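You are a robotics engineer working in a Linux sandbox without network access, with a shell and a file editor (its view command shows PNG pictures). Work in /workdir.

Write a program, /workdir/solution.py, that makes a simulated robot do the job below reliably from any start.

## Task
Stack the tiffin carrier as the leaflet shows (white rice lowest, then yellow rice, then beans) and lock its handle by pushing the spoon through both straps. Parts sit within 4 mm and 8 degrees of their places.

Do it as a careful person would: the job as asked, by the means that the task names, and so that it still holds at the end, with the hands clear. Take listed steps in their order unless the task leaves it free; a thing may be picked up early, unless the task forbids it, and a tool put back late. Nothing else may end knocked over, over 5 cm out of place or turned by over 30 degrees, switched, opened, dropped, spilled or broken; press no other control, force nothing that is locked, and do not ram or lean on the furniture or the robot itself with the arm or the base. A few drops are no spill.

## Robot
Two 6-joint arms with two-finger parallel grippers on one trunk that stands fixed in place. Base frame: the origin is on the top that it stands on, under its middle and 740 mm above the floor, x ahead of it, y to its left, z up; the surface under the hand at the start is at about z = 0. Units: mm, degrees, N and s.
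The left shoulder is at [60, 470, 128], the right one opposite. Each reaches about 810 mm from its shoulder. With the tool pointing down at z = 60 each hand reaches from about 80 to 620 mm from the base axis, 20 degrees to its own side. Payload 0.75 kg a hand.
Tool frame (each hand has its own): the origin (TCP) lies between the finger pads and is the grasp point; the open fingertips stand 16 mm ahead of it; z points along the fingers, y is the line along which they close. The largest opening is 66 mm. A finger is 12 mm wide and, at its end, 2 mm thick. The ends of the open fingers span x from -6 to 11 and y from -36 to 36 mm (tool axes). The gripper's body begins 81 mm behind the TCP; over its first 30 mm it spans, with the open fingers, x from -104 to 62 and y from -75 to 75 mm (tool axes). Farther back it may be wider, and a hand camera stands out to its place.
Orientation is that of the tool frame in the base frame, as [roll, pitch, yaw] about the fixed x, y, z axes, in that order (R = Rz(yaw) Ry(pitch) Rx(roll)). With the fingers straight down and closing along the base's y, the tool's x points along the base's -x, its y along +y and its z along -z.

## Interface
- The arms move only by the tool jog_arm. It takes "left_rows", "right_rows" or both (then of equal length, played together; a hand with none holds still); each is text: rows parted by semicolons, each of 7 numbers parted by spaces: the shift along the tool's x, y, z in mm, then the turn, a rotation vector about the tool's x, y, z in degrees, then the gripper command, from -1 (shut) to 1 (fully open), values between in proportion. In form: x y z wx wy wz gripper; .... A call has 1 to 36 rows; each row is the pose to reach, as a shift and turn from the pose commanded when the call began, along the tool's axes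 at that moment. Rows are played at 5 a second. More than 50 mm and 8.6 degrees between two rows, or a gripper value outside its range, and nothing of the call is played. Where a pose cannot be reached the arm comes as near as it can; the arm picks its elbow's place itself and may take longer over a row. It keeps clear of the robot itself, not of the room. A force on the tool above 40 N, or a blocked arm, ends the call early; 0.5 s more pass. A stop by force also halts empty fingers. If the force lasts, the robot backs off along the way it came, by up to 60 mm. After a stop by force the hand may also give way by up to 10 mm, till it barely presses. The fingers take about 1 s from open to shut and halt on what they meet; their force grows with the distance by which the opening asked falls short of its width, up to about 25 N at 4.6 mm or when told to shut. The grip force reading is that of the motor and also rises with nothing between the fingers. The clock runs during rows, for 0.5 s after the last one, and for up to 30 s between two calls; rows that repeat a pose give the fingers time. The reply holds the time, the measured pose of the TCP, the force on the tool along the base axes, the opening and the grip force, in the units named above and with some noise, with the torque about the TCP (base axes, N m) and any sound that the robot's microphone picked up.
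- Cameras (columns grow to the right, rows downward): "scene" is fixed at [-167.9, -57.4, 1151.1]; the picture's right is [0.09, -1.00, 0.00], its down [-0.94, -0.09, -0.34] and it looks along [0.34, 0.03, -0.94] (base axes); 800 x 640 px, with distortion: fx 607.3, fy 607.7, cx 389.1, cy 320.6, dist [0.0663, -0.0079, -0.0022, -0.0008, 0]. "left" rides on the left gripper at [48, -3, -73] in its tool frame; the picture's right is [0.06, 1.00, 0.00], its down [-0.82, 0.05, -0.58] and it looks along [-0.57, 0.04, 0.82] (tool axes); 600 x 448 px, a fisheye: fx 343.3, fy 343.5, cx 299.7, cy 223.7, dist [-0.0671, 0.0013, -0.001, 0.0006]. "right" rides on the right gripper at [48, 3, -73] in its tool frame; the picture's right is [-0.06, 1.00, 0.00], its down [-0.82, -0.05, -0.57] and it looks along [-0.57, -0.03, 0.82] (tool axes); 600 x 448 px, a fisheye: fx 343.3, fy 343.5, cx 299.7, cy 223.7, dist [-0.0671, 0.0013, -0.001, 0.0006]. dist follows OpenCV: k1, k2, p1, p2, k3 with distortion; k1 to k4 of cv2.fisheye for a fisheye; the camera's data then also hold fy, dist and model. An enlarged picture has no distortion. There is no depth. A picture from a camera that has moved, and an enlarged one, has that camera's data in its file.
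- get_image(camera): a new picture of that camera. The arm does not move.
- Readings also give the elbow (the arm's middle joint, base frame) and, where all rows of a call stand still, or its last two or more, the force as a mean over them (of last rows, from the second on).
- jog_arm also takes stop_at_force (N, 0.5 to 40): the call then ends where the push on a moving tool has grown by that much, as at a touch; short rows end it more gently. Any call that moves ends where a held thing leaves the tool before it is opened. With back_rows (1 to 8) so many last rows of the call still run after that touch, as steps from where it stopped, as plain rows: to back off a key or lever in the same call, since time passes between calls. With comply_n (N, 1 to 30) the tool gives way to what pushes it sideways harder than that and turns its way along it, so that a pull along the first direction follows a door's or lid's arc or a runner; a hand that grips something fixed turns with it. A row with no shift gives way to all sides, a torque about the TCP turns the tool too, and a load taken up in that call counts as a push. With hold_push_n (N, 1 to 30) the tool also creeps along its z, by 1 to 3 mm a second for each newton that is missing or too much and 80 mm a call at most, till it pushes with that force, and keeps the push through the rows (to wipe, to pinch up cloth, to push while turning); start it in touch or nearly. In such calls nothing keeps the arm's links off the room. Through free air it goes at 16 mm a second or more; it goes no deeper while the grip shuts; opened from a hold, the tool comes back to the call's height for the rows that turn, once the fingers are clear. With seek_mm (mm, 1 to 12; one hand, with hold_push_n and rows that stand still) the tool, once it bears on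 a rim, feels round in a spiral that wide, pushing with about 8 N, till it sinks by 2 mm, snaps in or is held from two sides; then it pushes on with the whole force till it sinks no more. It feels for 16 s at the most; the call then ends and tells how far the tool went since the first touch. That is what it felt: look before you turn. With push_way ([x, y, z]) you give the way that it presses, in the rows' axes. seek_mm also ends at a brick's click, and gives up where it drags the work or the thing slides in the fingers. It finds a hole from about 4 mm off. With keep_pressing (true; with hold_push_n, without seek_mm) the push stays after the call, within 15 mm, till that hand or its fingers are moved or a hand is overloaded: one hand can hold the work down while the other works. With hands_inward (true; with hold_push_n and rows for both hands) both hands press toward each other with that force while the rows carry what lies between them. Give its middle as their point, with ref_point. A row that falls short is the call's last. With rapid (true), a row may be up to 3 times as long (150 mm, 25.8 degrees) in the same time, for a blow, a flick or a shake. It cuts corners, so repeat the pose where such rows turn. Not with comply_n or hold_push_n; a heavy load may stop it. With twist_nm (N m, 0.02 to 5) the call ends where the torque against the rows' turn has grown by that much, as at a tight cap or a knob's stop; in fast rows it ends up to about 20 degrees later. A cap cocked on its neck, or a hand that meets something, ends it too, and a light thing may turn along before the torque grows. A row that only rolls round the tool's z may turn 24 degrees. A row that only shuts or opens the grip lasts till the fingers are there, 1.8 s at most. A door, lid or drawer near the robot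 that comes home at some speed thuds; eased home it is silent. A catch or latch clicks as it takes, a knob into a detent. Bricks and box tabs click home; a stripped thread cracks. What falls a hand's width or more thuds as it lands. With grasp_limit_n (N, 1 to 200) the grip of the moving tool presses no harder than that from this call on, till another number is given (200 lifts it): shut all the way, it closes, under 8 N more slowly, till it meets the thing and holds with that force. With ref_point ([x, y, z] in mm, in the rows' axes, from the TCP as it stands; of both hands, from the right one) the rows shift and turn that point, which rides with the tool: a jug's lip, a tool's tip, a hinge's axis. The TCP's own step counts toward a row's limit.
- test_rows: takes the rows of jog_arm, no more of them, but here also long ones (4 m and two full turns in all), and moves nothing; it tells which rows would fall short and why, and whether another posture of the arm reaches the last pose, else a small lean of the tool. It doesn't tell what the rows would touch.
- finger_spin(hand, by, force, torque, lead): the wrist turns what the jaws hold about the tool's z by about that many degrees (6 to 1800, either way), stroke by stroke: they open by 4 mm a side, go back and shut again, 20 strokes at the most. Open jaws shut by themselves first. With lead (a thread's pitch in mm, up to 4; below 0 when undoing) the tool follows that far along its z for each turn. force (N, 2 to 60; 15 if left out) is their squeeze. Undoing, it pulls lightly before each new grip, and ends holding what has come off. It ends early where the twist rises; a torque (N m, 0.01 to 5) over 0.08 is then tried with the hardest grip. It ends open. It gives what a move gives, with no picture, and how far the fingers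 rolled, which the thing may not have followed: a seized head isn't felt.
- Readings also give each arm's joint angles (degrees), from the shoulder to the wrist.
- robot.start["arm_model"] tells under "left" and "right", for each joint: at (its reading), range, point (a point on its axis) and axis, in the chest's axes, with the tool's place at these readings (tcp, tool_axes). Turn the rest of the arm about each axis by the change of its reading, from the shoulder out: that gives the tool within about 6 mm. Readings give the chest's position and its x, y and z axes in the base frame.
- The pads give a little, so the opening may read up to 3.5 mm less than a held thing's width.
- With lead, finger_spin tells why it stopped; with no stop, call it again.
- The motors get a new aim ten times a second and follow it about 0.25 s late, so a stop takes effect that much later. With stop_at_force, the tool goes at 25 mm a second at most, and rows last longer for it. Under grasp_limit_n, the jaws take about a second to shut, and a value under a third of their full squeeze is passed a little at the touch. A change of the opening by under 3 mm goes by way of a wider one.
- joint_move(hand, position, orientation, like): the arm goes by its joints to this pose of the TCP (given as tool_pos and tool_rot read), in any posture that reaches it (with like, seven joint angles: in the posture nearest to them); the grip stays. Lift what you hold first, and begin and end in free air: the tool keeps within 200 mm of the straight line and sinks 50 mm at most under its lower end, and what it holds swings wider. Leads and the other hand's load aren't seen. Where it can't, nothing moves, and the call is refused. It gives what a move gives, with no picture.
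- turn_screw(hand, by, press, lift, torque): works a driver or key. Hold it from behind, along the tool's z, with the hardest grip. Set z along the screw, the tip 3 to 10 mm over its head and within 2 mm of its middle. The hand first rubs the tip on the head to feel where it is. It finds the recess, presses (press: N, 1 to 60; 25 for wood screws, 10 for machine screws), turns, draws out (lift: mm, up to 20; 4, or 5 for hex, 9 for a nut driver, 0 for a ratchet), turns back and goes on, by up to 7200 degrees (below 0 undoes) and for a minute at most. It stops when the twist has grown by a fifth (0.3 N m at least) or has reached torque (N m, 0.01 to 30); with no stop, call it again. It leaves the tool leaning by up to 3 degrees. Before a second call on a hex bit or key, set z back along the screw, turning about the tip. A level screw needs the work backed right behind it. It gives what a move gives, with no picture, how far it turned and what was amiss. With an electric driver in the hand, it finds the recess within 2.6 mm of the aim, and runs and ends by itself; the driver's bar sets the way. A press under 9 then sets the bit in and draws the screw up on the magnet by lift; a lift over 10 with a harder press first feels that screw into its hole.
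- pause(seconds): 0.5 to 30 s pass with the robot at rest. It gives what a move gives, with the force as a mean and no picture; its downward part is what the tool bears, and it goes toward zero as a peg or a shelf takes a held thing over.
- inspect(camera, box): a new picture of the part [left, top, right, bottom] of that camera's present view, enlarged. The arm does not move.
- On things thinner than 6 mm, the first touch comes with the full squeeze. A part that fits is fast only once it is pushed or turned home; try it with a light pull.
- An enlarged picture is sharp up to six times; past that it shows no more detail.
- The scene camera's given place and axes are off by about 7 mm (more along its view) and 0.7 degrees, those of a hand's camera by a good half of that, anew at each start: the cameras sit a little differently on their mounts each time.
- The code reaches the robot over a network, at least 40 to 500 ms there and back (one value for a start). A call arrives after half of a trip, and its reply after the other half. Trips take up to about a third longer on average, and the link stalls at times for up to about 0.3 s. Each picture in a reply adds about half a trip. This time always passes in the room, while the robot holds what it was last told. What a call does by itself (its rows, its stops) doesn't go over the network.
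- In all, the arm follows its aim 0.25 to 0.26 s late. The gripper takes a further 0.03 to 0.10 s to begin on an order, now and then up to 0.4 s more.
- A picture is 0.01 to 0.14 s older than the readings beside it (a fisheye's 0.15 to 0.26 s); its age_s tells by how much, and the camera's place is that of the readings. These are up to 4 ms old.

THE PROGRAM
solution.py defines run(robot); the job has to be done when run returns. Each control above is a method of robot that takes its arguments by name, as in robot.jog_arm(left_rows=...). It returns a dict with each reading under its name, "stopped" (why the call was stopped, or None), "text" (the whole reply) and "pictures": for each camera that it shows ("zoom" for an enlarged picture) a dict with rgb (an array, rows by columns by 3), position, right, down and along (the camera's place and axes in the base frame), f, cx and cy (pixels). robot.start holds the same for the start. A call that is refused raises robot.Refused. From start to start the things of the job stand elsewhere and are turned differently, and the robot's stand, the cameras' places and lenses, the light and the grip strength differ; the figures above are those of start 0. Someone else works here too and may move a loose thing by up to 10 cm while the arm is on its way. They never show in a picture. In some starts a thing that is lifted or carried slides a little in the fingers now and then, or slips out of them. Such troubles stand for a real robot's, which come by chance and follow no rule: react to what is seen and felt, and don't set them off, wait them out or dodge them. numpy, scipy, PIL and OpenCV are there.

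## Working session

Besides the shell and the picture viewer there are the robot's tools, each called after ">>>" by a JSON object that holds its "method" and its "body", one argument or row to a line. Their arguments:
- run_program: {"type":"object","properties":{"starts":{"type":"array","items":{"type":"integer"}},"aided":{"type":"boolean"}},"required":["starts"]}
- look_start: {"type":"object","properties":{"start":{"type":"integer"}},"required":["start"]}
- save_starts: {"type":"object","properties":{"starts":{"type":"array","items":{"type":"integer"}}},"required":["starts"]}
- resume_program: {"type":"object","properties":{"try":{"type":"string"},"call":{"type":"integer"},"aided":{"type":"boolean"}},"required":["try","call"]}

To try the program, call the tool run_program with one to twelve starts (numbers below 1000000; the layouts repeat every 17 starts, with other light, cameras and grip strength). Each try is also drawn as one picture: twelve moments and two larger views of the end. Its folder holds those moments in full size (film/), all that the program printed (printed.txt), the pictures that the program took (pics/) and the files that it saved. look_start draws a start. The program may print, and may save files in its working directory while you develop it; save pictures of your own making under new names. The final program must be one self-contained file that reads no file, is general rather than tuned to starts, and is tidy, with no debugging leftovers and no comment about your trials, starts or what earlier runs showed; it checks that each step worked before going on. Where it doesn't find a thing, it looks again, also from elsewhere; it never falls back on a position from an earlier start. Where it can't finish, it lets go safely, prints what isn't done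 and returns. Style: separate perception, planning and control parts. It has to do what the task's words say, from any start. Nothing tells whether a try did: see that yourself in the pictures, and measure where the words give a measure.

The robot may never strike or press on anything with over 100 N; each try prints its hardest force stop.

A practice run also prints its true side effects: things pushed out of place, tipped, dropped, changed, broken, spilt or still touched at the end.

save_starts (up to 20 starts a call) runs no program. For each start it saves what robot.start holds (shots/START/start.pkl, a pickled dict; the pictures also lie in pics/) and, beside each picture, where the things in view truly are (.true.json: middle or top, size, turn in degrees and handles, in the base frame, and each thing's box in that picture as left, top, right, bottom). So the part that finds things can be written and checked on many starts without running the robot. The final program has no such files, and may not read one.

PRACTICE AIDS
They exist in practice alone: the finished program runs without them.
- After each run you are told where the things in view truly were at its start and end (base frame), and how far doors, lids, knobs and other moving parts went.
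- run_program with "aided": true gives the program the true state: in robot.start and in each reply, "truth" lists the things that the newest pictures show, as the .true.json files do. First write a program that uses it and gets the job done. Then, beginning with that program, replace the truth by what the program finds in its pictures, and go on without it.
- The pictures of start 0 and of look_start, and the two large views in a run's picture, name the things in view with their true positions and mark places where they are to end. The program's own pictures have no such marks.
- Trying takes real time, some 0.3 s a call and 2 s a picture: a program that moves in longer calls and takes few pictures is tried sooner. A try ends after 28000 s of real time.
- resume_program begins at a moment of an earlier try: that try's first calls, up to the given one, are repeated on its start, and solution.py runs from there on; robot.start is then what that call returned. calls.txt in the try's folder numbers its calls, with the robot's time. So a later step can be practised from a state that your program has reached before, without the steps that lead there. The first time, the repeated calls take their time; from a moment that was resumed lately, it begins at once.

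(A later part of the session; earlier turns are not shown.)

```bash
cd /workdir && cat src/80_job.py
```

```text
# ----------------------------------------------------------------------------
# Control: handling one part
# ----------------------------------------------------------------------------

MOVED = variance(12, 12, 0, 0, 0, 8)              # a thing shoved along the table
PUSHED = variance(4, 4, 0.5, 0.8, 0.8, 2.5)       # the carrier, when a part has caught on it
SETTLED = variance(1, 1, 1.5, 1.5, 1.5, 1.5)      # a part, when the fingers let go
SLID = variance(1, 0.3, 1, 0.5, 2, 0.5)           # a part between the pads, in the tool's axes
STRAP_TIPS = box_corners((-STRAP_OUT, STRAP_OUT), (-9, 9), (HOLE_LOW - 5, STRAP_TOP))


class Handling:
    """One hand's dealings with one part, while the other hand watches."""

    def __init__(self, bench, part, hand):
        self.bench, self.room, self.eyes, self.arm = bench, bench.room, bench.eyes, bench.arms[hand]
        self.part, self.name, self.hand, self.watcher = part, part.name, hand, other(hand)
        self.origin = self.room.pose(part.name)
        self.home = None

    # Taking it

    def pick(self, transfer):
        grip = inverse(self.origin) @ transfer.source.pose @ transfer.grip
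        self.bench.park(self.watcher)
        self.bench.go(self.hand, self.origin @ grip @ shift(0, 0, -APPROACH), self.part.opening)
        self.sight(APPROACH)
        self.arm.slide(self.room.pose(self.name) @ grip @ shift(0, 0, -28))
        self.sight(28)
        self.close_on(grip)
        self.arm.slide(shift(0, 0, LIFT + 8) @ self.room.tool(self.hand), pace=5)
        self.check_hold()

    def sight(self, back):
        """See the part ahead of the open fingers, or draw back."""
        before = self.room.pose(self.name)
        seen = self.eyes.look(self.hand, [self.name], margin=20, jolts={self.name: MOVED})
        drift = to_step(inverse(before) @ self.room.pose(self.name))
        if not seen or norm(drift[:3]) > 30 or (abs(drift[5]) > 12 and self.part is not LID):
            self.arm.slide(self.room.tool(self.hand) @ shift(0, 0, back - APPROACH))
            raise Trouble(f"the {self.name} is not where it was")

    def close_on(self, grip):
        room, arm, name, hand = self.room, self.arm, self.name, self.hand
        tolerance = np.array([3.0, 2.0, 1.8, 2.0, 3.0, 3.0])
        arm.slide(room.pose(name) @ grip)
        for _ in range(3):
            self.sight(0)
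            step = to_step(inverse(room.tool(hand)) @ room.pose(name) @ grip)
            if (np.abs(step) < tolerance).all():
                break
            arm.nudge(room.tool(hand), step, tolerance)
        if not self.part.widths[0] < arm.set_jaws(0) < self.part.widths[1]:
            arm.set_jaws(self.part.opening)
            arm.slide(room.tool(hand) @ shift(0, 0, -APPROACH))
            raise Trouble(f"the fingers missed the {name}")
        room.hand_over(name, hand)
        room.loosen(name, SETTLED)
        room.loosen((hand, "play"), Room.PLAY / 2)

    # Holding it

    def grip(self):
        return inverse(self.room.poses[self.name])

    def slid(self, size):
        return about(self.grip() @ shift(0, 0, 8), SLID * size ** 2)

    def holds(self):
        return self.arm.load == self.name and self.room.opening[self.hand] > EMPTY

    def check_hold(self):
        """See how the part lies in the fingers."""
        self.room.loosen(self.name, self.slid(0.2))
        if not (self.holds() and self.eyes.look(self.hand, [self.name], jolts={self.name: self.slid(3)})):
            raise Trouble(f"the {self.name} is not held as it should be")

    def best_site(self, sites):
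        return GripPlanner(self.part, obstacles_for(self.room, self.part)).site(self.hand, self.grip(), sites)

    def release(self, back):
        self.room.hand_over(self.name, None)
        self.arm.set_jaws(self.part.opening)
        self.arm.unload()
        self.room.loosen(self.name, SETTLED)
        self.room.loosen((self.hand, "play"), Room.PLAY / 2)
        self.arm.slide(self.room.tool(self.hand) @ shift(0, 0, -back), pace=5)

    def set_down(self, spot):
        """Stand the held part on the table."""
        spot = self.best_site(table_sites(self.part, spot)).pose
        self.bench.go(self.hand, shift(0, 0, LIFT) @ spot @ self.grip())
        self.check_hold()
        self.arm.slide(shift(0, 0, 10) @ spot @ self.grip(), pace=5)
        self.arm.unload()
        self.arm.slide(shift(0, 0, -4) @ spot @ self.grip(), pace=2.5, touching=True)
        self.release(APPROACH)
        T = self.room.pose(self.name)
        self.room.put(self.name, shift(*(T - spot)[:2, 3], 0) @ spot, variance(4, 4, 0.5, 1, 0.5, 3))
        self.sight(APPROACH)

    # Steering it by sight, in the frame's axes

    def in_carrier(self):
        return inverse(self.room.pose("frame")) @ self.room.pose(self.name)

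    def miss(self, goal, point=np.eye(4)):
        """The step that would bring a point of the part to where it is with the part at its goal."""
        return to_step(inverse(self.in_carrier() @ point) @ goal @ point)

    def move(self, goal, **options):
        self.arm.slide(self.room.pose("frame") @ goal @ self.grip(), **options)

    def focus(self):
        return np.r_[self.room.skin(self.name), apply(self.room.pose("frame"), STRAP_TIPS)]

    def watch(self, own=True):
        """Look at the held part and the straps, with one or both cameras."""
        room, name = self.room, self.name
        if not self.holds():
            raise Trouble(f"the {name} has left the hand")
        room.loosen(name, self.slid(0.2))
        room.loosen("frame", PUSHED / 20 ** 2)
        names, jolts = [*room.stack()[-1:], "frame", name], {name: self.slid(3), "frame": PUSHED}
        seen = self.eyes.look(self.watcher, names, self.focus(), jolts=jolts)
        if own or name not in seen or "frame" not in seen:
            seen += self.eyes.look(self.hand, names[::-1], self.focus(), jolts=jolts)
        if name not in seen or not set(names[:-1]) & set(seen):
            raise Trouble(f"the {name} and the frame are not both to be seen")

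    def steer(self, goal, tolerance, point=np.eye(4), tries=6, own=False):
        """Nudge the part till it is seen at the goal."""
        tolerance = np.array(tolerance, float)
        for attempt in range(tries + 1):
            self.watch(own or attempt == 0)
            step = self.miss(goal, point)
            if (np.abs(step) < tolerance * (1 + attempt / 10)).all():
                return True
            if attempt < tries:
                self.arm.nudge(self.room.pose(self.name) @ point, step, tolerance)
        return False

    # Bringing it to the carrier

    def post_watcher(self, site):
        """Bring the free hand to where its camera sees the part go in, from beside the straps."""
        frame = self.room.pose("frame")
        sweep = [arm_bodies(self.hand, joints(self.hand, T), self.part.opening) for T in site.tools(self.grip())]
        if self.part is SPOON:
            points = np.concatenate([apply(T, box_corners((SPOON_TIP, -50), (0,), (0,))) for T in site.way])
            height = 0.35
        else:
            points = apply(frame, np.r_[ring(52, STRAP_TOP + 10, 8), ring(52, self.part.seat + 30, 8)])
            height = 0.5
        points = np.r_[points, apply(frame, STRAP_TIPS)]
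        options = [(cost + 2.5 * (way @ frame[:3, 0]) ** 2 + 2 * abs(way[2] - height), T) for cost, T, way
                   in viewpoints(self.watcher, apply(frame, (0, 0, 165)), (250, 310, 380, 460), (20, 30, 42, 55))]
        self.bench.look_from(self.watcher, options, points, sweep[0] + sweep[-2],
                             sum(sweep, []) + [(self.part.shape, T) for T in site.way])

    def frame_stands(self):
        """Whether the watcher sees the frame about where it was."""
        room = self.room
        before = room.pose("frame")
        seen = self.eyes.look(self.watcher, ["frame", *room.stack()[-1:]], margin=25, jolts={"frame": MOVED})
        return "frame" in seen and norm(to_step(inverse(before) @ room.pose("frame"))) < 25

    def line_up(self):
        """Bring the part before the carrier, and the watcher beside it."""
        for _ in range(4):
            site = self.best_site(carrier_sites(self.part, self.room.pose("frame")))
            self.home, entry = (inverse(self.room.pose("frame")) @ T for T in (site.pose, site.way[0]))
            self.post_watcher(site)
            if self.frame_stands():
                self.check_hold()
                self.bench.go(self.hand, self.room.pose("frame") @ entry @ self.grip())
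                if self.frame_stands():
                    return
            self.bench.search("frame")
        raise Trouble("the frame does not stay in its place")

    def insert(self):
        self.line_up()
        self.enter()
        for _ in range(3):
            self.seat()
            grip = self.grip()
            self.release(BACK_OFF)
            if self.in_place():
                return self.rise()
            self.close_on(grip)
        raise Trouble(f"the {self.name} does not come to its place")

    def in_place(self):
        """Look at the part that was let go in the carrier. If it sits well, it goes with the frame."""
        room, name = self.room, self.name
        seen = sum((self.eyes.look(hand, ["frame", *room.stack()[-1:], name], self.focus(),
                                   jolts={name: SETTLED * 4, "frame": PUSHED}) for hand in (self.watcher, self.hand)), [])
        if name not in seen:
            raise Trouble(f"the {name} is not to be seen in the carrier")
        if self.sits():
            room.hand_over(name, "frame")
        return name in room.stack()

    def rise(self):
        tool = self.room.tool(self.hand)
        self.arm.slide(shift(0, 0, max(STRAP_TOP + 25 - tool[2, 3], 15)) @ tool, pace=10)

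    # After trouble

    def recover(self):
        """Get the hand clear and the part standing where it is known to be."""
        room, name = self.room, self.name
        if self.holds():
            self.withdraw()
            return self.set_down(self.origin)
        if self.arm.load:
            self.release(BACK_OFF)
        self.rise()
        T = room.pose(name)
        if self.home is not None and norm(self.in_carrier()[:2, 3]) < 40:
            room.put(name, room.pose("frame") @ self.home, SETTLED)
            with contextlib.suppress(Trouble):
                if self.in_place():
                    return
        room.put(name, standing(*T[:2, 3], heading(T[:3, 0])), MOVED)
        self.bench.search(name)


class Threading(Handling):
    """A tier, the lid or the handle goes down between and over the straps."""

    def at(self, z):
        return shift(0, 0, z - self.part.seat) @ self.home

    def tolerance(self, across, along, height, tilt, yaw):
        """For the lid any turn will do, and its axes are not those of the straps."""
        return (across, across, height, tilt, tilt, 90) if self.part is LID else (across, along, height, 1.3 * tilt, tilt, yaw)

    def enter(self):
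        entry, seat = self.part.entry, self.part.seat
        self.steer(self.at(STRAP_TOP + 9), self.tolerance(1.5, 3, 3.5, 1.5, 2.7))
        for _ in range(6):
            self.move(self.at(entry + 5), pace=4)
            self.steer(self.at(entry + 5), self.tolerance(0.9, 1.8, 2.5, 1.5, 1.8), shift(0, 0, STRAP_TOP - entry))
            self.move(self.at(entry - 13), pace=3, touching=True)
            self.watch()
            if apply(self.in_carrier(), ring(56, 0))[:, 2].max() < entry - 4:
                break
        else:
            raise Trouble(f"the {self.name} does not go over the straps")
        for z in np.linspace(entry - 13, seat + 8, int((entry - seat + 20) / 42) + 1)[1:-1]:
            self.move(self.at(z), pace=5)
            self.steer(self.at(z), self.tolerance(1.5, 1.5, 5, 2, 2.7), tries=2)

    def seat(self):
        seat = self.part.seat
        for _ in range(3):
            self.move(self.at(seat + 8), pace=5)
            self.steer(self.at(seat + 8), self.tolerance(1.2, 1.2, 4, 2, 2.7), tries=3)
            self.arm.unload()
            self.move(self.at(seat - 3), pace=2.5, touching=True)
            self.watch()
            if self.in_carrier()[2, 3] < seat + 2.5:
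                return

    def sits(self):
        T = self.in_carrier()
        return norm(T[:2, 3]) < 3.5 and abs(T[2, 3] - self.part.seat) < 1.8 and tilt_of(T) < 2

    def withdraw(self):
        T = self.in_carrier()
        if norm(T[:2, 3]) < 40 and T[2, 3] < STRAP_TOP + 10:
            self.move(shift(0, 0, STRAP_TOP + 18 - T[2, 3]) @ T, pace=5)


class Locking(Handling):
    """The spoon goes through the holes of both straps."""

    TIP = shift(SPOON_TIP, 0, 0)
    STRIDE = 28.0

    def at(self, x):
        """The spoon's pose with its tip that far before the carrier's axis."""
        return self.home @ shift(x - SPOON_TIP - SPOON_HOME, 0, 1)

    def tip(self):
        """The tip, from the middle of the line through both holes."""
        return self.miss(self.at(0), self.TIP)[:3] * -1

    def focus(self):
        skin = self.room.skin(self.name)
        return np.r_[skin[SPOON.shape.skin[:, 0] < 0], apply(self.room.pose("frame"), STRAP_TIPS)]

    def push(self, x, pace=3):
        """Move the tip on to x, and tell whether it got there with the carrier standing still."""
        top = apply(self.room.pose("frame"), (0, 0, HOLE_LOW))
        self.move(self.at(x), pace=pace)
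        self.watch()
        return self.tip()[0] < x + 5 and norm(apply(self.room.pose("frame"), (0, 0, HOLE_LOW)) - top) < 3.5

    def pierce(self, face, run_up):
        """Bring the tip through the strap whose near side is at x = face."""
        for _ in range(5):
            self.move(self.at(face + run_up), pace=4)
            self.steer(self.at(face + run_up), (3, 1.5, 1.0, 5, 0.8, 1.0), self.TIP, own=True)
            self.move(self.at(face + 3.5), pace=3)
            if self.steer(self.at(face + 3.5), (2.5, 1.5, 0.9, 6, 0.9, 1.2), self.TIP, tries=4, own=True) \
                    and self.push(face - 10) and (np.abs(self.tip()[1:]) < (5, 4)).all():
                return
        raise Trouble("the spoon does not go through the strap")

    def advance(self, x):
        """Slide the spoon on through the holes that it is in, a stride at a time."""
        for _ in range(10):
            goal = max(self.tip()[0] - self.STRIDE, x)
            if not self.push(goal, pace=4):
                self.steer(self.at(self.tip()[0] + 8), (4, 1.5, 1.0, 6, 0.9, 1.2), self.TIP, tries=3, own=True)
            elif goal == x:
                return
        raise Trouble("the spoon sticks")

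    def enter(self):
        self.watch()
        self.pierce(STRAP_OUT, 15)
        self.advance(-STRAP_IN + 14)
        self.pierce(-STRAP_IN, 14)

    def seat(self):
        self.advance(SPOON_TIP + SPOON_HOME)
        self.steer(self.home, (1.2, 3, 3, 8, 3, 3))

    def sits(self):
        return (np.abs(self.miss(self.home)) < (3, 3.5, 3.5, 15, 4, 4)).all()

    def withdraw(self):
        if self.home is not None and self.tip()[0] < PLATE_END + 10 and norm(self.tip()[1:]) < 15:
            self.move(self.in_carrier() @ shift(PLATE_END + 16 - self.tip()[0], 0, 0), pace=5)


# ----------------------------------------------------------------------------
# Control: the job
# ----------------------------------------------------------------------------

def obstacles_for(room, part):
    return room.things(but=[part.name] + ["block"] * (part is SPOON))


def add_part(bench, part):
    """Bring one part from the table into the carrier, by way of another spot if need be."""
    room, handling, failed = bench.room, None, []
    for _ in range(10):
        try:
            if handling:
                handling.recover()
            handling = None
            if part.name not in room.stack():
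                transfer, last = GripPlanner(part, obstacles_for(room, part), failed).next_transfer(
                    table_sites(part, room.pose(part.name)), carrier_sites(part, room.pose("frame")))
                failed.append(transfer)
                handling = (Locking if part is SPOON else Threading)(bench, part, transfer.hand)
                handling.pick(transfer)
                handling.insert() if last else handling.set_down(transfer.target.pose)
                handling = None
                failed.pop()
        except Trouble as trouble:
            print(f"Trouble with the {part.name}: {trouble}")
        if part.name in room.stack():
            return
    raise Trouble(f"the {part.name} could not be brought into the carrier")


def run(robot):
    bench = Bench(robot)
    try:
        for hand in HANDS:
            bench.eyes.calibrate(hand)
        bench.survey({"frame", *(part.name for part in PARTS)})
        bench.finder.place_leaflet()
        for part in PARTS:
            add_part(bench, part)
        for hand in HANDS:
            bench.park(hand)
        print("The carrier is stacked and locked.")
    except Trouble as trouble:
        print("Not done:", trouble)
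```

```bash
cd /workdir && cat src/30_fit.py src/40_room.py
```

```text
# ----------------------------------------------------------------------------
# Perception: pictures and edge fitting
# ----------------------------------------------------------------------------

class Picture:
    """One camera picture with its lens model."""

    def __init__(self, data):
        self.rgb = np.ascontiguousarray(data["rgb"])
        self.size = np.array(self.rgb.shape[1::-1])
        self.focal = np.array([data["f"], data.get("fy", data["f"])], float)
        self.centre = np.array([data["cx"], data["cy"]], float)
        self.fisheye = data.get("model") == "fisheye"
        self.dist = np.array(data.get("dist", [0, 0]), float)
        axes = np.array([data["right"], data["down"], data["along"]], float).T
        self.given_pose = pose(Rotation.from_matrix(axes).as_matrix(), data["position"])
        self._slopes = None

    def project(self, points):
        """Pixels of points in the camera's frame."""
        radial = np.hypot(points[..., 0], points[..., 1]) + 1e-9
        if self.fisheye:
            angle = np.arctan2(radial, points[..., 2])
            reach = angle * (1 + sum(k * angle ** (2 * i + 2) for i, k in enumerate(self.dist)))
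        else:
            reach = np.minimum(radial / np.maximum(points[..., 2], 1e-3), 3.0)
            reach = reach * (1 + self.dist[0] * reach ** 2 + self.dist[1] * reach ** 4)
        return self.centre + self.focal * points[..., :2] * (reach / radial)[..., None]

    def shows(self, pixels, border=3):
        inside = ((pixels > border) & (pixels < self.size - 1 - border)).all(-1)
        if self.fisheye:
            inside &= np.linalg.norm(pixels - self.centre, axis=-1) < 0.54 * self.size[0]
        return inside

    def sample(self, image, pixels):
        pixels = pixels.astype(np.float32)
        return cv2.remap(image, pixels[..., 0], pixels[..., 1], cv2.INTER_LINEAR, borderMode=cv2.BORDER_REPLICATE)

    def slopes(self):
        """Gradients of brightness and of two colour contrasts."""
        if self._slopes is None:
            r, g, b = np.log(self.rgb.astype(np.float32) + 20).transpose(2, 0, 1)
            layers = cv2.GaussianBlur(np.dstack([(r + g + b) / 3, b - r, g - (r + b) / 2]), (0, 0), 0.8)
            self._slopes = [cv2.Sobel(layers, -1, dx, 1 - dx, scale=1 / 8) for dx in (1, 0)]
        return self._slopes


class EdgeSearch:
    """The picture's edges found across each visible edge point of a posed shape.

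    Offsets are in mm at the thing, and `rates` tells how a step of the shape
    (in its own frame) moves each point across its edge.
    """

    KEPT = 7

    def __init__(self, picture, shape, T, blockers, spread, least=1.5):
        eye = inverse(T)[:3, 3]
        points, tangents = shape.edges(eye)
        seen = apply(T, points)
        keep = picture.shows(picture.project(seen))
        keep[keep] = ~shape.hides(eye, points[keep], -0.15)
        for other, other_T, margin in blockers:
            back = inverse(other_T)
            keep[keep] = ~other.hides(back[:3, 3], apply(back, seen[keep]), margin)
        keep &= np.abs((unit(points - eye) * tangents).sum(1)) < 0.96
        self.points, tangents, seen = points[keep], tangents[keep], seen[keep]
        self.count = len(seen)
        if self.count < 12:
            self.count = 0
            return
        self.pixels = picture.project(seen)
        by_axis = np.stack([picture.project(seen + 0.1 * axis) - self.pixels for axis in T[:3, :3].T], 2) * 10
        run = np.einsum("nij,nj->ni", by_axis, tangents)
        self.normals = unit(run)[:, ::-1] * [1, -1]
        across = np.einsum("ni,nij->nj", self.normals, by_axis)
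        self.scale = np.linalg.norm(across, axis=1)
        across = unit(across)
        self.rates = np.c_[across, np.cross(self.points, across) * np.radians(1)]
        self.doubt = np.sqrt(np.einsum("ni,ij,nj->n", self.rates, spread, self.rates))
        self._find_edges(picture, run, np.clip(3 * self.doubt, least, 45) + 2 / self.scale)

    def _find_edges(self, picture, run, reach):
        half = int(min((reach * self.scale).max(), 160)) + 2
        steps = np.arange(-half, half + 1)
        line = self.pixels[:, None] + steps[None, :, None] * self.normals[:, None]
        nx, ny = self.normals.T[:, :, None, None]
        stride = unit(run) * np.clip(0.5 * np.linalg.norm(run, axis=1), 1.0, 4.0)[:, None]
        across, power = 0, 0
        for k in (-1, 0, 1):
            gx, gy = (picture.sample(s, line + k * stride[:, None]) for s in picture.slopes())
            across = across + (gx * nx + gy * ny) / 3
            power = power + (gx ** 2 + gy ** 2).sum(2) / 3
        strength = np.linalg.norm(across, axis=2)
        weight = (strength ** 2 / (power + 1e-9)) ** 3 * strength ** 2 / (strength ** 2 + 0.012 ** 2)
        weight *= 0.75 + 0.25 * strength / (strength + 0.05)
        before, here, after = strength[:, :-2], strength[:, 1:-1], strength[:, 2:]
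        offsets = (steps[1:-1] + 0.5 * (before - after) / np.minimum(before - 2 * here + after, -1e-9))
        offsets /= self.scale[:, None]
        peak = (here > before) & (here >= after) & picture.shows(line[:, 1:-1], 2) & (np.abs(offsets) < reach[:, None])
        weight = np.where(peak, weight[:, 1:-1], 0)
        best = np.argsort(-weight, axis=1)[:, :self.KEPT]
        self.weights = np.take_along_axis(weight, best, 1)
        self.offsets = np.where(self.weights > 0, np.take_along_axis(offsets, best, 1), 1e3)
        self.reach = reach

    def _votes(self, moved, blur):
        """Each found edge's vote for points that have moved so far."""
        return self.weights * np.exp(-0.5 * ((self.offsets - moved[..., None]) / blur[:, None]) ** 2)

    def _blur(self, blur):
        return np.maximum(blur, 0.8 / self.scale)

    def support(self, step, blur=0.35):
        """For each point, from 0 to 1, how well an edge of the picture lies on it."""
        return self._votes(self.rates @ step, self._blur(blur)).max(1)

    def scores(self, steps, blur):
        """Summed support of many steps at once, less what clutter gives by chance."""
        blur = self._blur(blur)
        grid = np.linspace(-1, 1, int(np.clip(4 * (self.reach / blur).max(), 21, 241)))
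        table = self._votes(grid[:, None] * self.reach, blur).max(2)
        table -= 0.7 * table.mean(0)
        table[[0, -1]] = 0
        index = np.clip(((steps @ self.rates.T) / self.reach + 1) * (len(grid) - 1) / 2 + 0.5, 0, len(grid) - 1)
        return table[index.astype(int), np.arange(self.count)].sum(1)

    def equations(self, step, blur):
        """Weighted normal equations that draw the points to their nearest edges."""
        blur = self._blur(blur)
        votes = self._votes(self.rates @ step, blur)
        best = votes.argmax(1)[:, None]
        weight = np.take_along_axis(votes, best, 1)[:, 0] / (8 * blur ** 2)
        target = np.take_along_axis(self.offsets, best, 1)[:, 0]
        return (self.rates.T * weight) @ self.rates, self.rates.T @ (weight * target)


class Fit:
    """The pose of a shape in a camera's frame, from the edges in its pictures.

    `spread` is the covariance of the guess, as a step in the shape's frame.
    `blockers` are (shape, pose in the camera's frame, margin) that may hide it.
    """

    def __init__(self, pictures, shape, guess, spread, blockers=()):
        self.T, self.quality, self.count = guess, 0.0, 0
        self.information = np.zeros((6, 6))
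        self.searches = []
        spread = spread + np.diag([1e-4] * 6)
        stiffness = np.linalg.inv(spread)
        window = spread
        for stage in range(4):
            searches = [EdgeSearch(p, shape, self.T, blockers, window) for p in pictures]
            searches = [s for s in searches if s.count]
            if not searches:
                return
            home = to_step(inverse(self.T) @ guess)
            if stage < 2:
                starts, blur = self._hunt(searches, window, home, stiffness)
            else:
                starts, blur = [np.zeros(6)], 0.6
            settled = [self._settle(searches, start, blur, home, stiffness) for start in starts]
            _, step, self.information, pull = max(settled, key=lambda s: s[0])
            self.T = self.T @ from_step(step)
            window = np.linalg.inv(stiffness + self.information / (250 if stage == 0 else 10))
        self.searches = searches
        self.pull = pull - self.information @ step
        self.points = np.concatenate([s.points for s in searches])
        self.support = np.concatenate([s.support(step) for s in searches])
        self.count, self.quality = len(self.support), float(self.support.mean())

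    @staticmethod
    def _hunt(searches, window, home, stiffness):
        """Random search, from coarse to fine, for the few most promising steps."""
        random = np.random.default_rng(0)
        root = np.linalg.cholesky(window)
        doubt = np.sqrt(np.mean(np.concatenate([s.doubt for s in searches]) ** 2))
        steps = random.normal(size=(2500, 6)) @ root.T
        steps[0] = 0
        rates = np.concatenate([s.rates for s in searches])
        blur = max(doubt / 4, 0.4)
        for _ in range(4):
            score = sum(s.scores(steps, blur) for s in searches)
            score -= np.einsum("ni,ij,nj->n", steps - home, stiffness, steps - home)
            best = steps[np.argsort(-score)[:60]]
            jitter = np.linalg.inv(np.linalg.inv(window) * 4 + rates.T @ rates / len(rates) / (0.6 * blur) ** 2)
            steps = np.r_[best, np.repeat(best, 20, 0) + random.normal(size=(1200, 6)) @ np.linalg.cholesky(jitter).T]
            blur = max(blur * 0.65, 0.4)
        starts = []
        for step in best:
            if len(starts) < 8 and all(np.abs(rates @ (step - other)).mean() > 0.7 * blur for other in starts):
                starts.append(step)
        return starts, blur * 1.3

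    @staticmethod
    def _settle(searches, step, blur, home, stiffness):
        for blur in np.r_[np.geomspace(blur, 0.3, 8), [0.3] * 3]:
            information, pull = map(sum, zip(*(s.equations(step, blur) for s in searches)))
            step = np.linalg.solve(information + stiffness, pull + stiffness @ home)
        score = sum(s.support(step).sum() for s in searches) - (step - home) @ stiffness @ (step - home)
        return score, step, information, pull


# ----------------------------------------------------------------------------
# Perception: the state of the room
# ----------------------------------------------------------------------------

def variance(*sigmas):
    return np.diag(np.square(np.ravel(sigmas)))


def about(T, spread):
    """A covariance of steps in frame T, as one of steps in T's parent."""
    return carry_step(T) @ spread @ carry_step(T).T


def read_pose(reply, hand):
    rotation = Rotation.from_euler("xyz", reply[hand + "_tool_rot"], degrees=True)
    return pose(rotation.as_matrix(), reply[hand + "_tool_pos"])


class Room:
    """Kalman filter over the poses of the things and the errors of the arms.

    Each arm's true joints differ from their readings by a fixed offset and a
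    play that changes with posture, and its camera sits off its given mount.
    A thing's pose is kept in the base frame, or in what carries it: a hand or the frame.
    """

    OFFSET = variance(1.2, 1.2, 1.2, 2.0, 2.0, 4.0)
    PLAY = variance(0.4, 0.4, 0.4, 0.6, 0.6, 0.8)
    MOUNT = variance(4.0, 4.0, 4.0, 0.5, 0.5, 0.5)
    FIT_FLOOR = variance(0.25, 0.25, 0.25, 0.2, 0.2, 0.2)

    def __init__(self, start):
        keys = [(hand, kind) for hand in HANDS for kind in ("offset", "play", "mount")] + list(SHAPES)
        self.slot = {key: slice(6 * i, 6 * i + 6) for i, key in enumerate(keys)}
        self.cov = np.zeros((6 * len(keys),) * 2)
        self.poses, self.holder = {}, {}
        self.q, self.offset, self.play, self.mount, self.given_mount, self.opening = {}, {}, {}, {}, {}, {}
        for hand in HANDS:
            tool = read_pose(start, hand)
            self.q[hand], self.offset[hand], self.play[hand] = joints(hand, tool), np.zeros(6), np.zeros(6)
            self.mount[hand] = self.given_mount[hand] = inverse(tool) @ Picture(start["pictures"][hand]).given_pose
            self.opening[hand] = start[hand + "_grip_width"]
            for kind, spread in (("offset", self.OFFSET), ("play", self.PLAY), ("mount", self.MOUNT)):
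                self.loosen((hand, kind), spread)

    def loosen(self, key, spread):
        self.cov[self.slot[key], self.slot[key]] += spread

    def read(self, hand, tool):
        """Take a new reading of a tool's pose."""
        q = joints(hand, tool)
        moved, self.q[hand] = np.abs(q - self.q[hand]), q
        keep, slot = np.exp(-norm(moved) / 80), self.slot[hand, "play"]
        self.play[hand] = self.play[hand] * keep
        self.cov[slot] *= keep
        self.cov[:, slot] *= keep
        self.loosen((hand, "play"), self.PLAY * (1 - keep ** 2) + variance(np.minimum(moved, 0.3) / 2))

    def read_reply(self, reply):
        for hand in HANDS:
            self.read(hand, read_pose(reply, hand))
            self.opening[hand] = max(reply[hand + "_grip_width"], 0)

    def joints(self, hand):
        return self.q[hand] + self.offset[hand] + self.play[hand]

    def tool(self, hand):
        return tool_pose(hand, self.joints(hand))

    def camera(self, hand):
        return self.tool(hand) @ self.mount[hand]

    def pose(self, name):
        if name in HANDS:
            return self.tool(name)
        return self.pose(self.holder[name]) @ self.poses[name] if name in self.holder else self.poses[name]

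    def body(self, name):
        """Shape and pose of a thing, or of the fingers of a hand."""
        return (finger_shape(round(self.opening[name])) if name in HANDS else SHAPES[name]), self.pose(name)

    def skin(self, name):
        return apply(self.pose(name), SHAPES[name].skin)

    def stack(self):
        """The parts that ride in the frame, the lowest first."""
        return [part.name for part in PARTS if self.holder.get(part.name) == "frame"]

    def things(self, but=()):
        return [self.body(name) for name in self.poses if name not in but] + [(STAND, np.eye(4))]

    def arm(self, hand):
        return arm_bodies(hand, self.joints(hand), self.opening[hand])

    def _rates(self, name):
        """How the state's errors move a thing or a hand, as a step in the base frame."""
        rates = self._rates(self.holder[name]) if name in self.holder else np.zeros((6, len(self.cov)))
        if name in HANDS:
            rates[:, self.slot[name, "offset"]] = joint_steps(name, self.joints(name))
            rates[:, self.slot[name, "play"]] = rates[:, self.slot[name, "offset"]]
        else:
            rates[:, self.slot[name]] = carry_step(self.pose(name))
        return rates

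    def _seen_rates(self, hand, name):
        rates = self._rates(name) - self._rates(hand)
        rates[:, self.slot[hand, "mount"]] -= carry_step(self.camera(hand))
        return carry_step(inverse(self.pose(name))) @ rates

    def spread(self, hand, name):
        """Covariance of a thing's pose as a hand's camera should see it."""
        H = self._seen_rates(hand, name)
        return H @ self.cov @ H.T

    def _blockers(self, hand, name):
        """What may hide a thing from a hand's camera, in that camera's frame."""
        bodies = [(*body, 0.6) for body in self.things(but=(name, "leaflet", "block"))]
        bodies += [(*body, 3.0) for body in self.arm(other(hand))]
        if name != hand:
            bodies.append((*self.body(hand), 1.5))
        back = inverse(self.camera(hand))
        shape, T = self.body(name)
        middle, radius = apply(back @ T, (shape.low + shape.high) / 2), norm(shape.high - shape.low) / 2
        near = []
        for shape, T, margin in bodies:
            centre = apply(back @ T, (shape.low + shape.high) / 2)
            nearest = middle * np.clip(centre @ middle / (middle @ middle), 0, 1)
            if norm(centre - nearest) < radius + norm(shape.high - shape.low) / 2:
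                near.append((shape, back @ T, margin))
        return near

    def fit(self, hand, name, picture, spread):
        """Fit a thing in a hand's picture, within a spread round where it is believed to be."""
        shape, T = self.body(name)
        spread = spread + variance([0.4] * 3 + [0.3] * 3)
        return Fit([picture], shape, inverse(self.camera(hand)) @ T, spread, self._blockers(hand, name))

    def update(self, hand, name, fit):
        """Take in where a hand's camera has seen a thing."""
        soften = np.linalg.inv(np.eye(6) + fit.information @ about(shift(*fit.points.mean(0)), self.FIT_FLOOR))
        information, pull = soften @ fit.information, soften @ fit.pull
        applied = np.zeros(len(self.cov))
        for _ in range(3):
            H = self._seen_rates(hand, name)
            gain = self.cov @ H.T @ np.linalg.inv(np.eye(6) + information @ H @ self.cov @ H.T)
            miss = to_step(inverse(self.pose(name)) @ self.camera(hand) @ fit.T) + H @ applied
            total = gain @ (information @ miss + pull)
            self._correct(total - applied)
            applied = total
        self.cov -= gain @ information @ H @ self.cov
        self.cov = (self.cov + self.cov.T) / 2

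    def _correct(self, change):
        for hand in HANDS:
            self.offset[hand] = self.offset[hand] + change[self.slot[hand, "offset"]]
            self.play[hand] = self.play[hand] + change[self.slot[hand, "play"]]
            self.mount[hand] = self.mount[hand] @ from_step(change[self.slot[hand, "mount"]])
        for name in self.poses:
            self.poses[name] = self.poses[name] @ from_step(change[self.slot[name]])

    def put(self, name, T, spread):
        """Start afresh with a thing that stands at T."""
        self.forget(name)
        self.poses[name] = T
        self.loosen(name, spread)

    def forget(self, name):
        self.poses.pop(name, None)
        self.holder.pop(name, None)
        self.cov[self.slot[name]] = 0
        self.cov[:, self.slot[name]] = 0

    def hand_over(self, name, holder):
        """From now on a thing goes with a hand, with the frame or with nothing."""
        T = self.pose(name)
        F = np.eye(len(self.cov))
        F[self.slot[name]] = carry_step(inverse(T)) @ (self._rates(name) - (self._rates(holder) if holder else 0))
        self.cov = F @ self.cov @ F.T
        self.holder.pop(name, None)
        self.poses[name] = inverse(self.pose(holder)) @ T if holder else T
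        if holder:
            self.holder[name] = holder


class Eyes:
    """Takes pictures with the hand cameras and keeps the room up to date with them."""

    GOOD_FIT = 0.42

    def __init__(self, robot, room):
        self.robot, self.room = robot, room
        self.lens = {hand: Picture(robot.start["pictures"][hand]) for hand in HANDS}

    def _taken(self, hand, data):
        picture = Picture(data)
        self.room.read(hand, picture.given_pose @ inverse(self.room.given_mount[hand]))
        return picture

    def wide(self, hand):
        return self._taken(hand, self.robot.get_image(camera=hand)["pictures"][hand])

    def zoom(self, hand, points, margin):
        """An enlarged picture round the points, or None if they are out of view."""
        lens = self.lens[hand]
        seen = apply(inverse(self.room.camera(hand)), points)
        pixels = lens.project(seen)
        inside = lens.shows(pixels, -40)
        if inside.mean() < 0.2:
            return None
        pad = margin * lens.focal[0] / np.linalg.norm(seen[inside], axis=1).mean()
        low, high = pixels[inside].min(0) - pad, pixels[inside].max(0) + pad
        middle, half = (low + high) / 2, np.maximum((high - low) / 2, 45)
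        low, high = np.clip(middle - half, 0, lens.size - 41), np.clip(middle + half, 40, lens.size - 1)
        box = [int(v) for v in (*low, *high)]
        return self._taken(hand, self.robot.inspect(camera=hand, box=box)["pictures"]["zoom"])

    def measure(self, hand, name, picture, jolts=()):
        """Update a thing from a picture. `jolts` tells how far things may have been knocked since."""
        room = self.room
        fit = room.fit(hand, name, picture, room.spread(hand, name))
        knocked = next((key for key in (name, room.holder.get(name)) if key in jolts), None)
        if knocked and fit.quality < self.GOOD_FIT + 0.25:
            trial = copy.deepcopy(room)
            trial.loosen(knocked, jolts[knocked])
            wider = trial.fit(hand, name, picture, trial.spread(hand, name))
            if wider.quality > max(fit.quality + 0.08, self.GOOD_FIT):
                room.loosen(knocked, jolts[knocked])
                fit = wider
        if fit.quality < self.GOOD_FIT or fit.count < 40:
            return False
        room.update(hand, name, fit)
        return True

    def look(self, hand, names, focus=None, margin=12.0, jolts=()):
        """Zoom in on the focus points, or on the first thing, and return the things that were seen."""
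        picture = self.zoom(hand, self.room.skin(names[0]) if focus is None else focus, margin)
        return [name for name in names if picture and self.measure(hand, name, picture, jolts)]

    def calibrate(self, hand):
        """Find where the camera sits from its view of the open fingertips."""
        picture = self._taken(hand, self.robot.inspect(camera=hand, box=[150, 70, 450, 370])["pictures"]["zoom"])
        return self.measure(hand, hand, picture)
```

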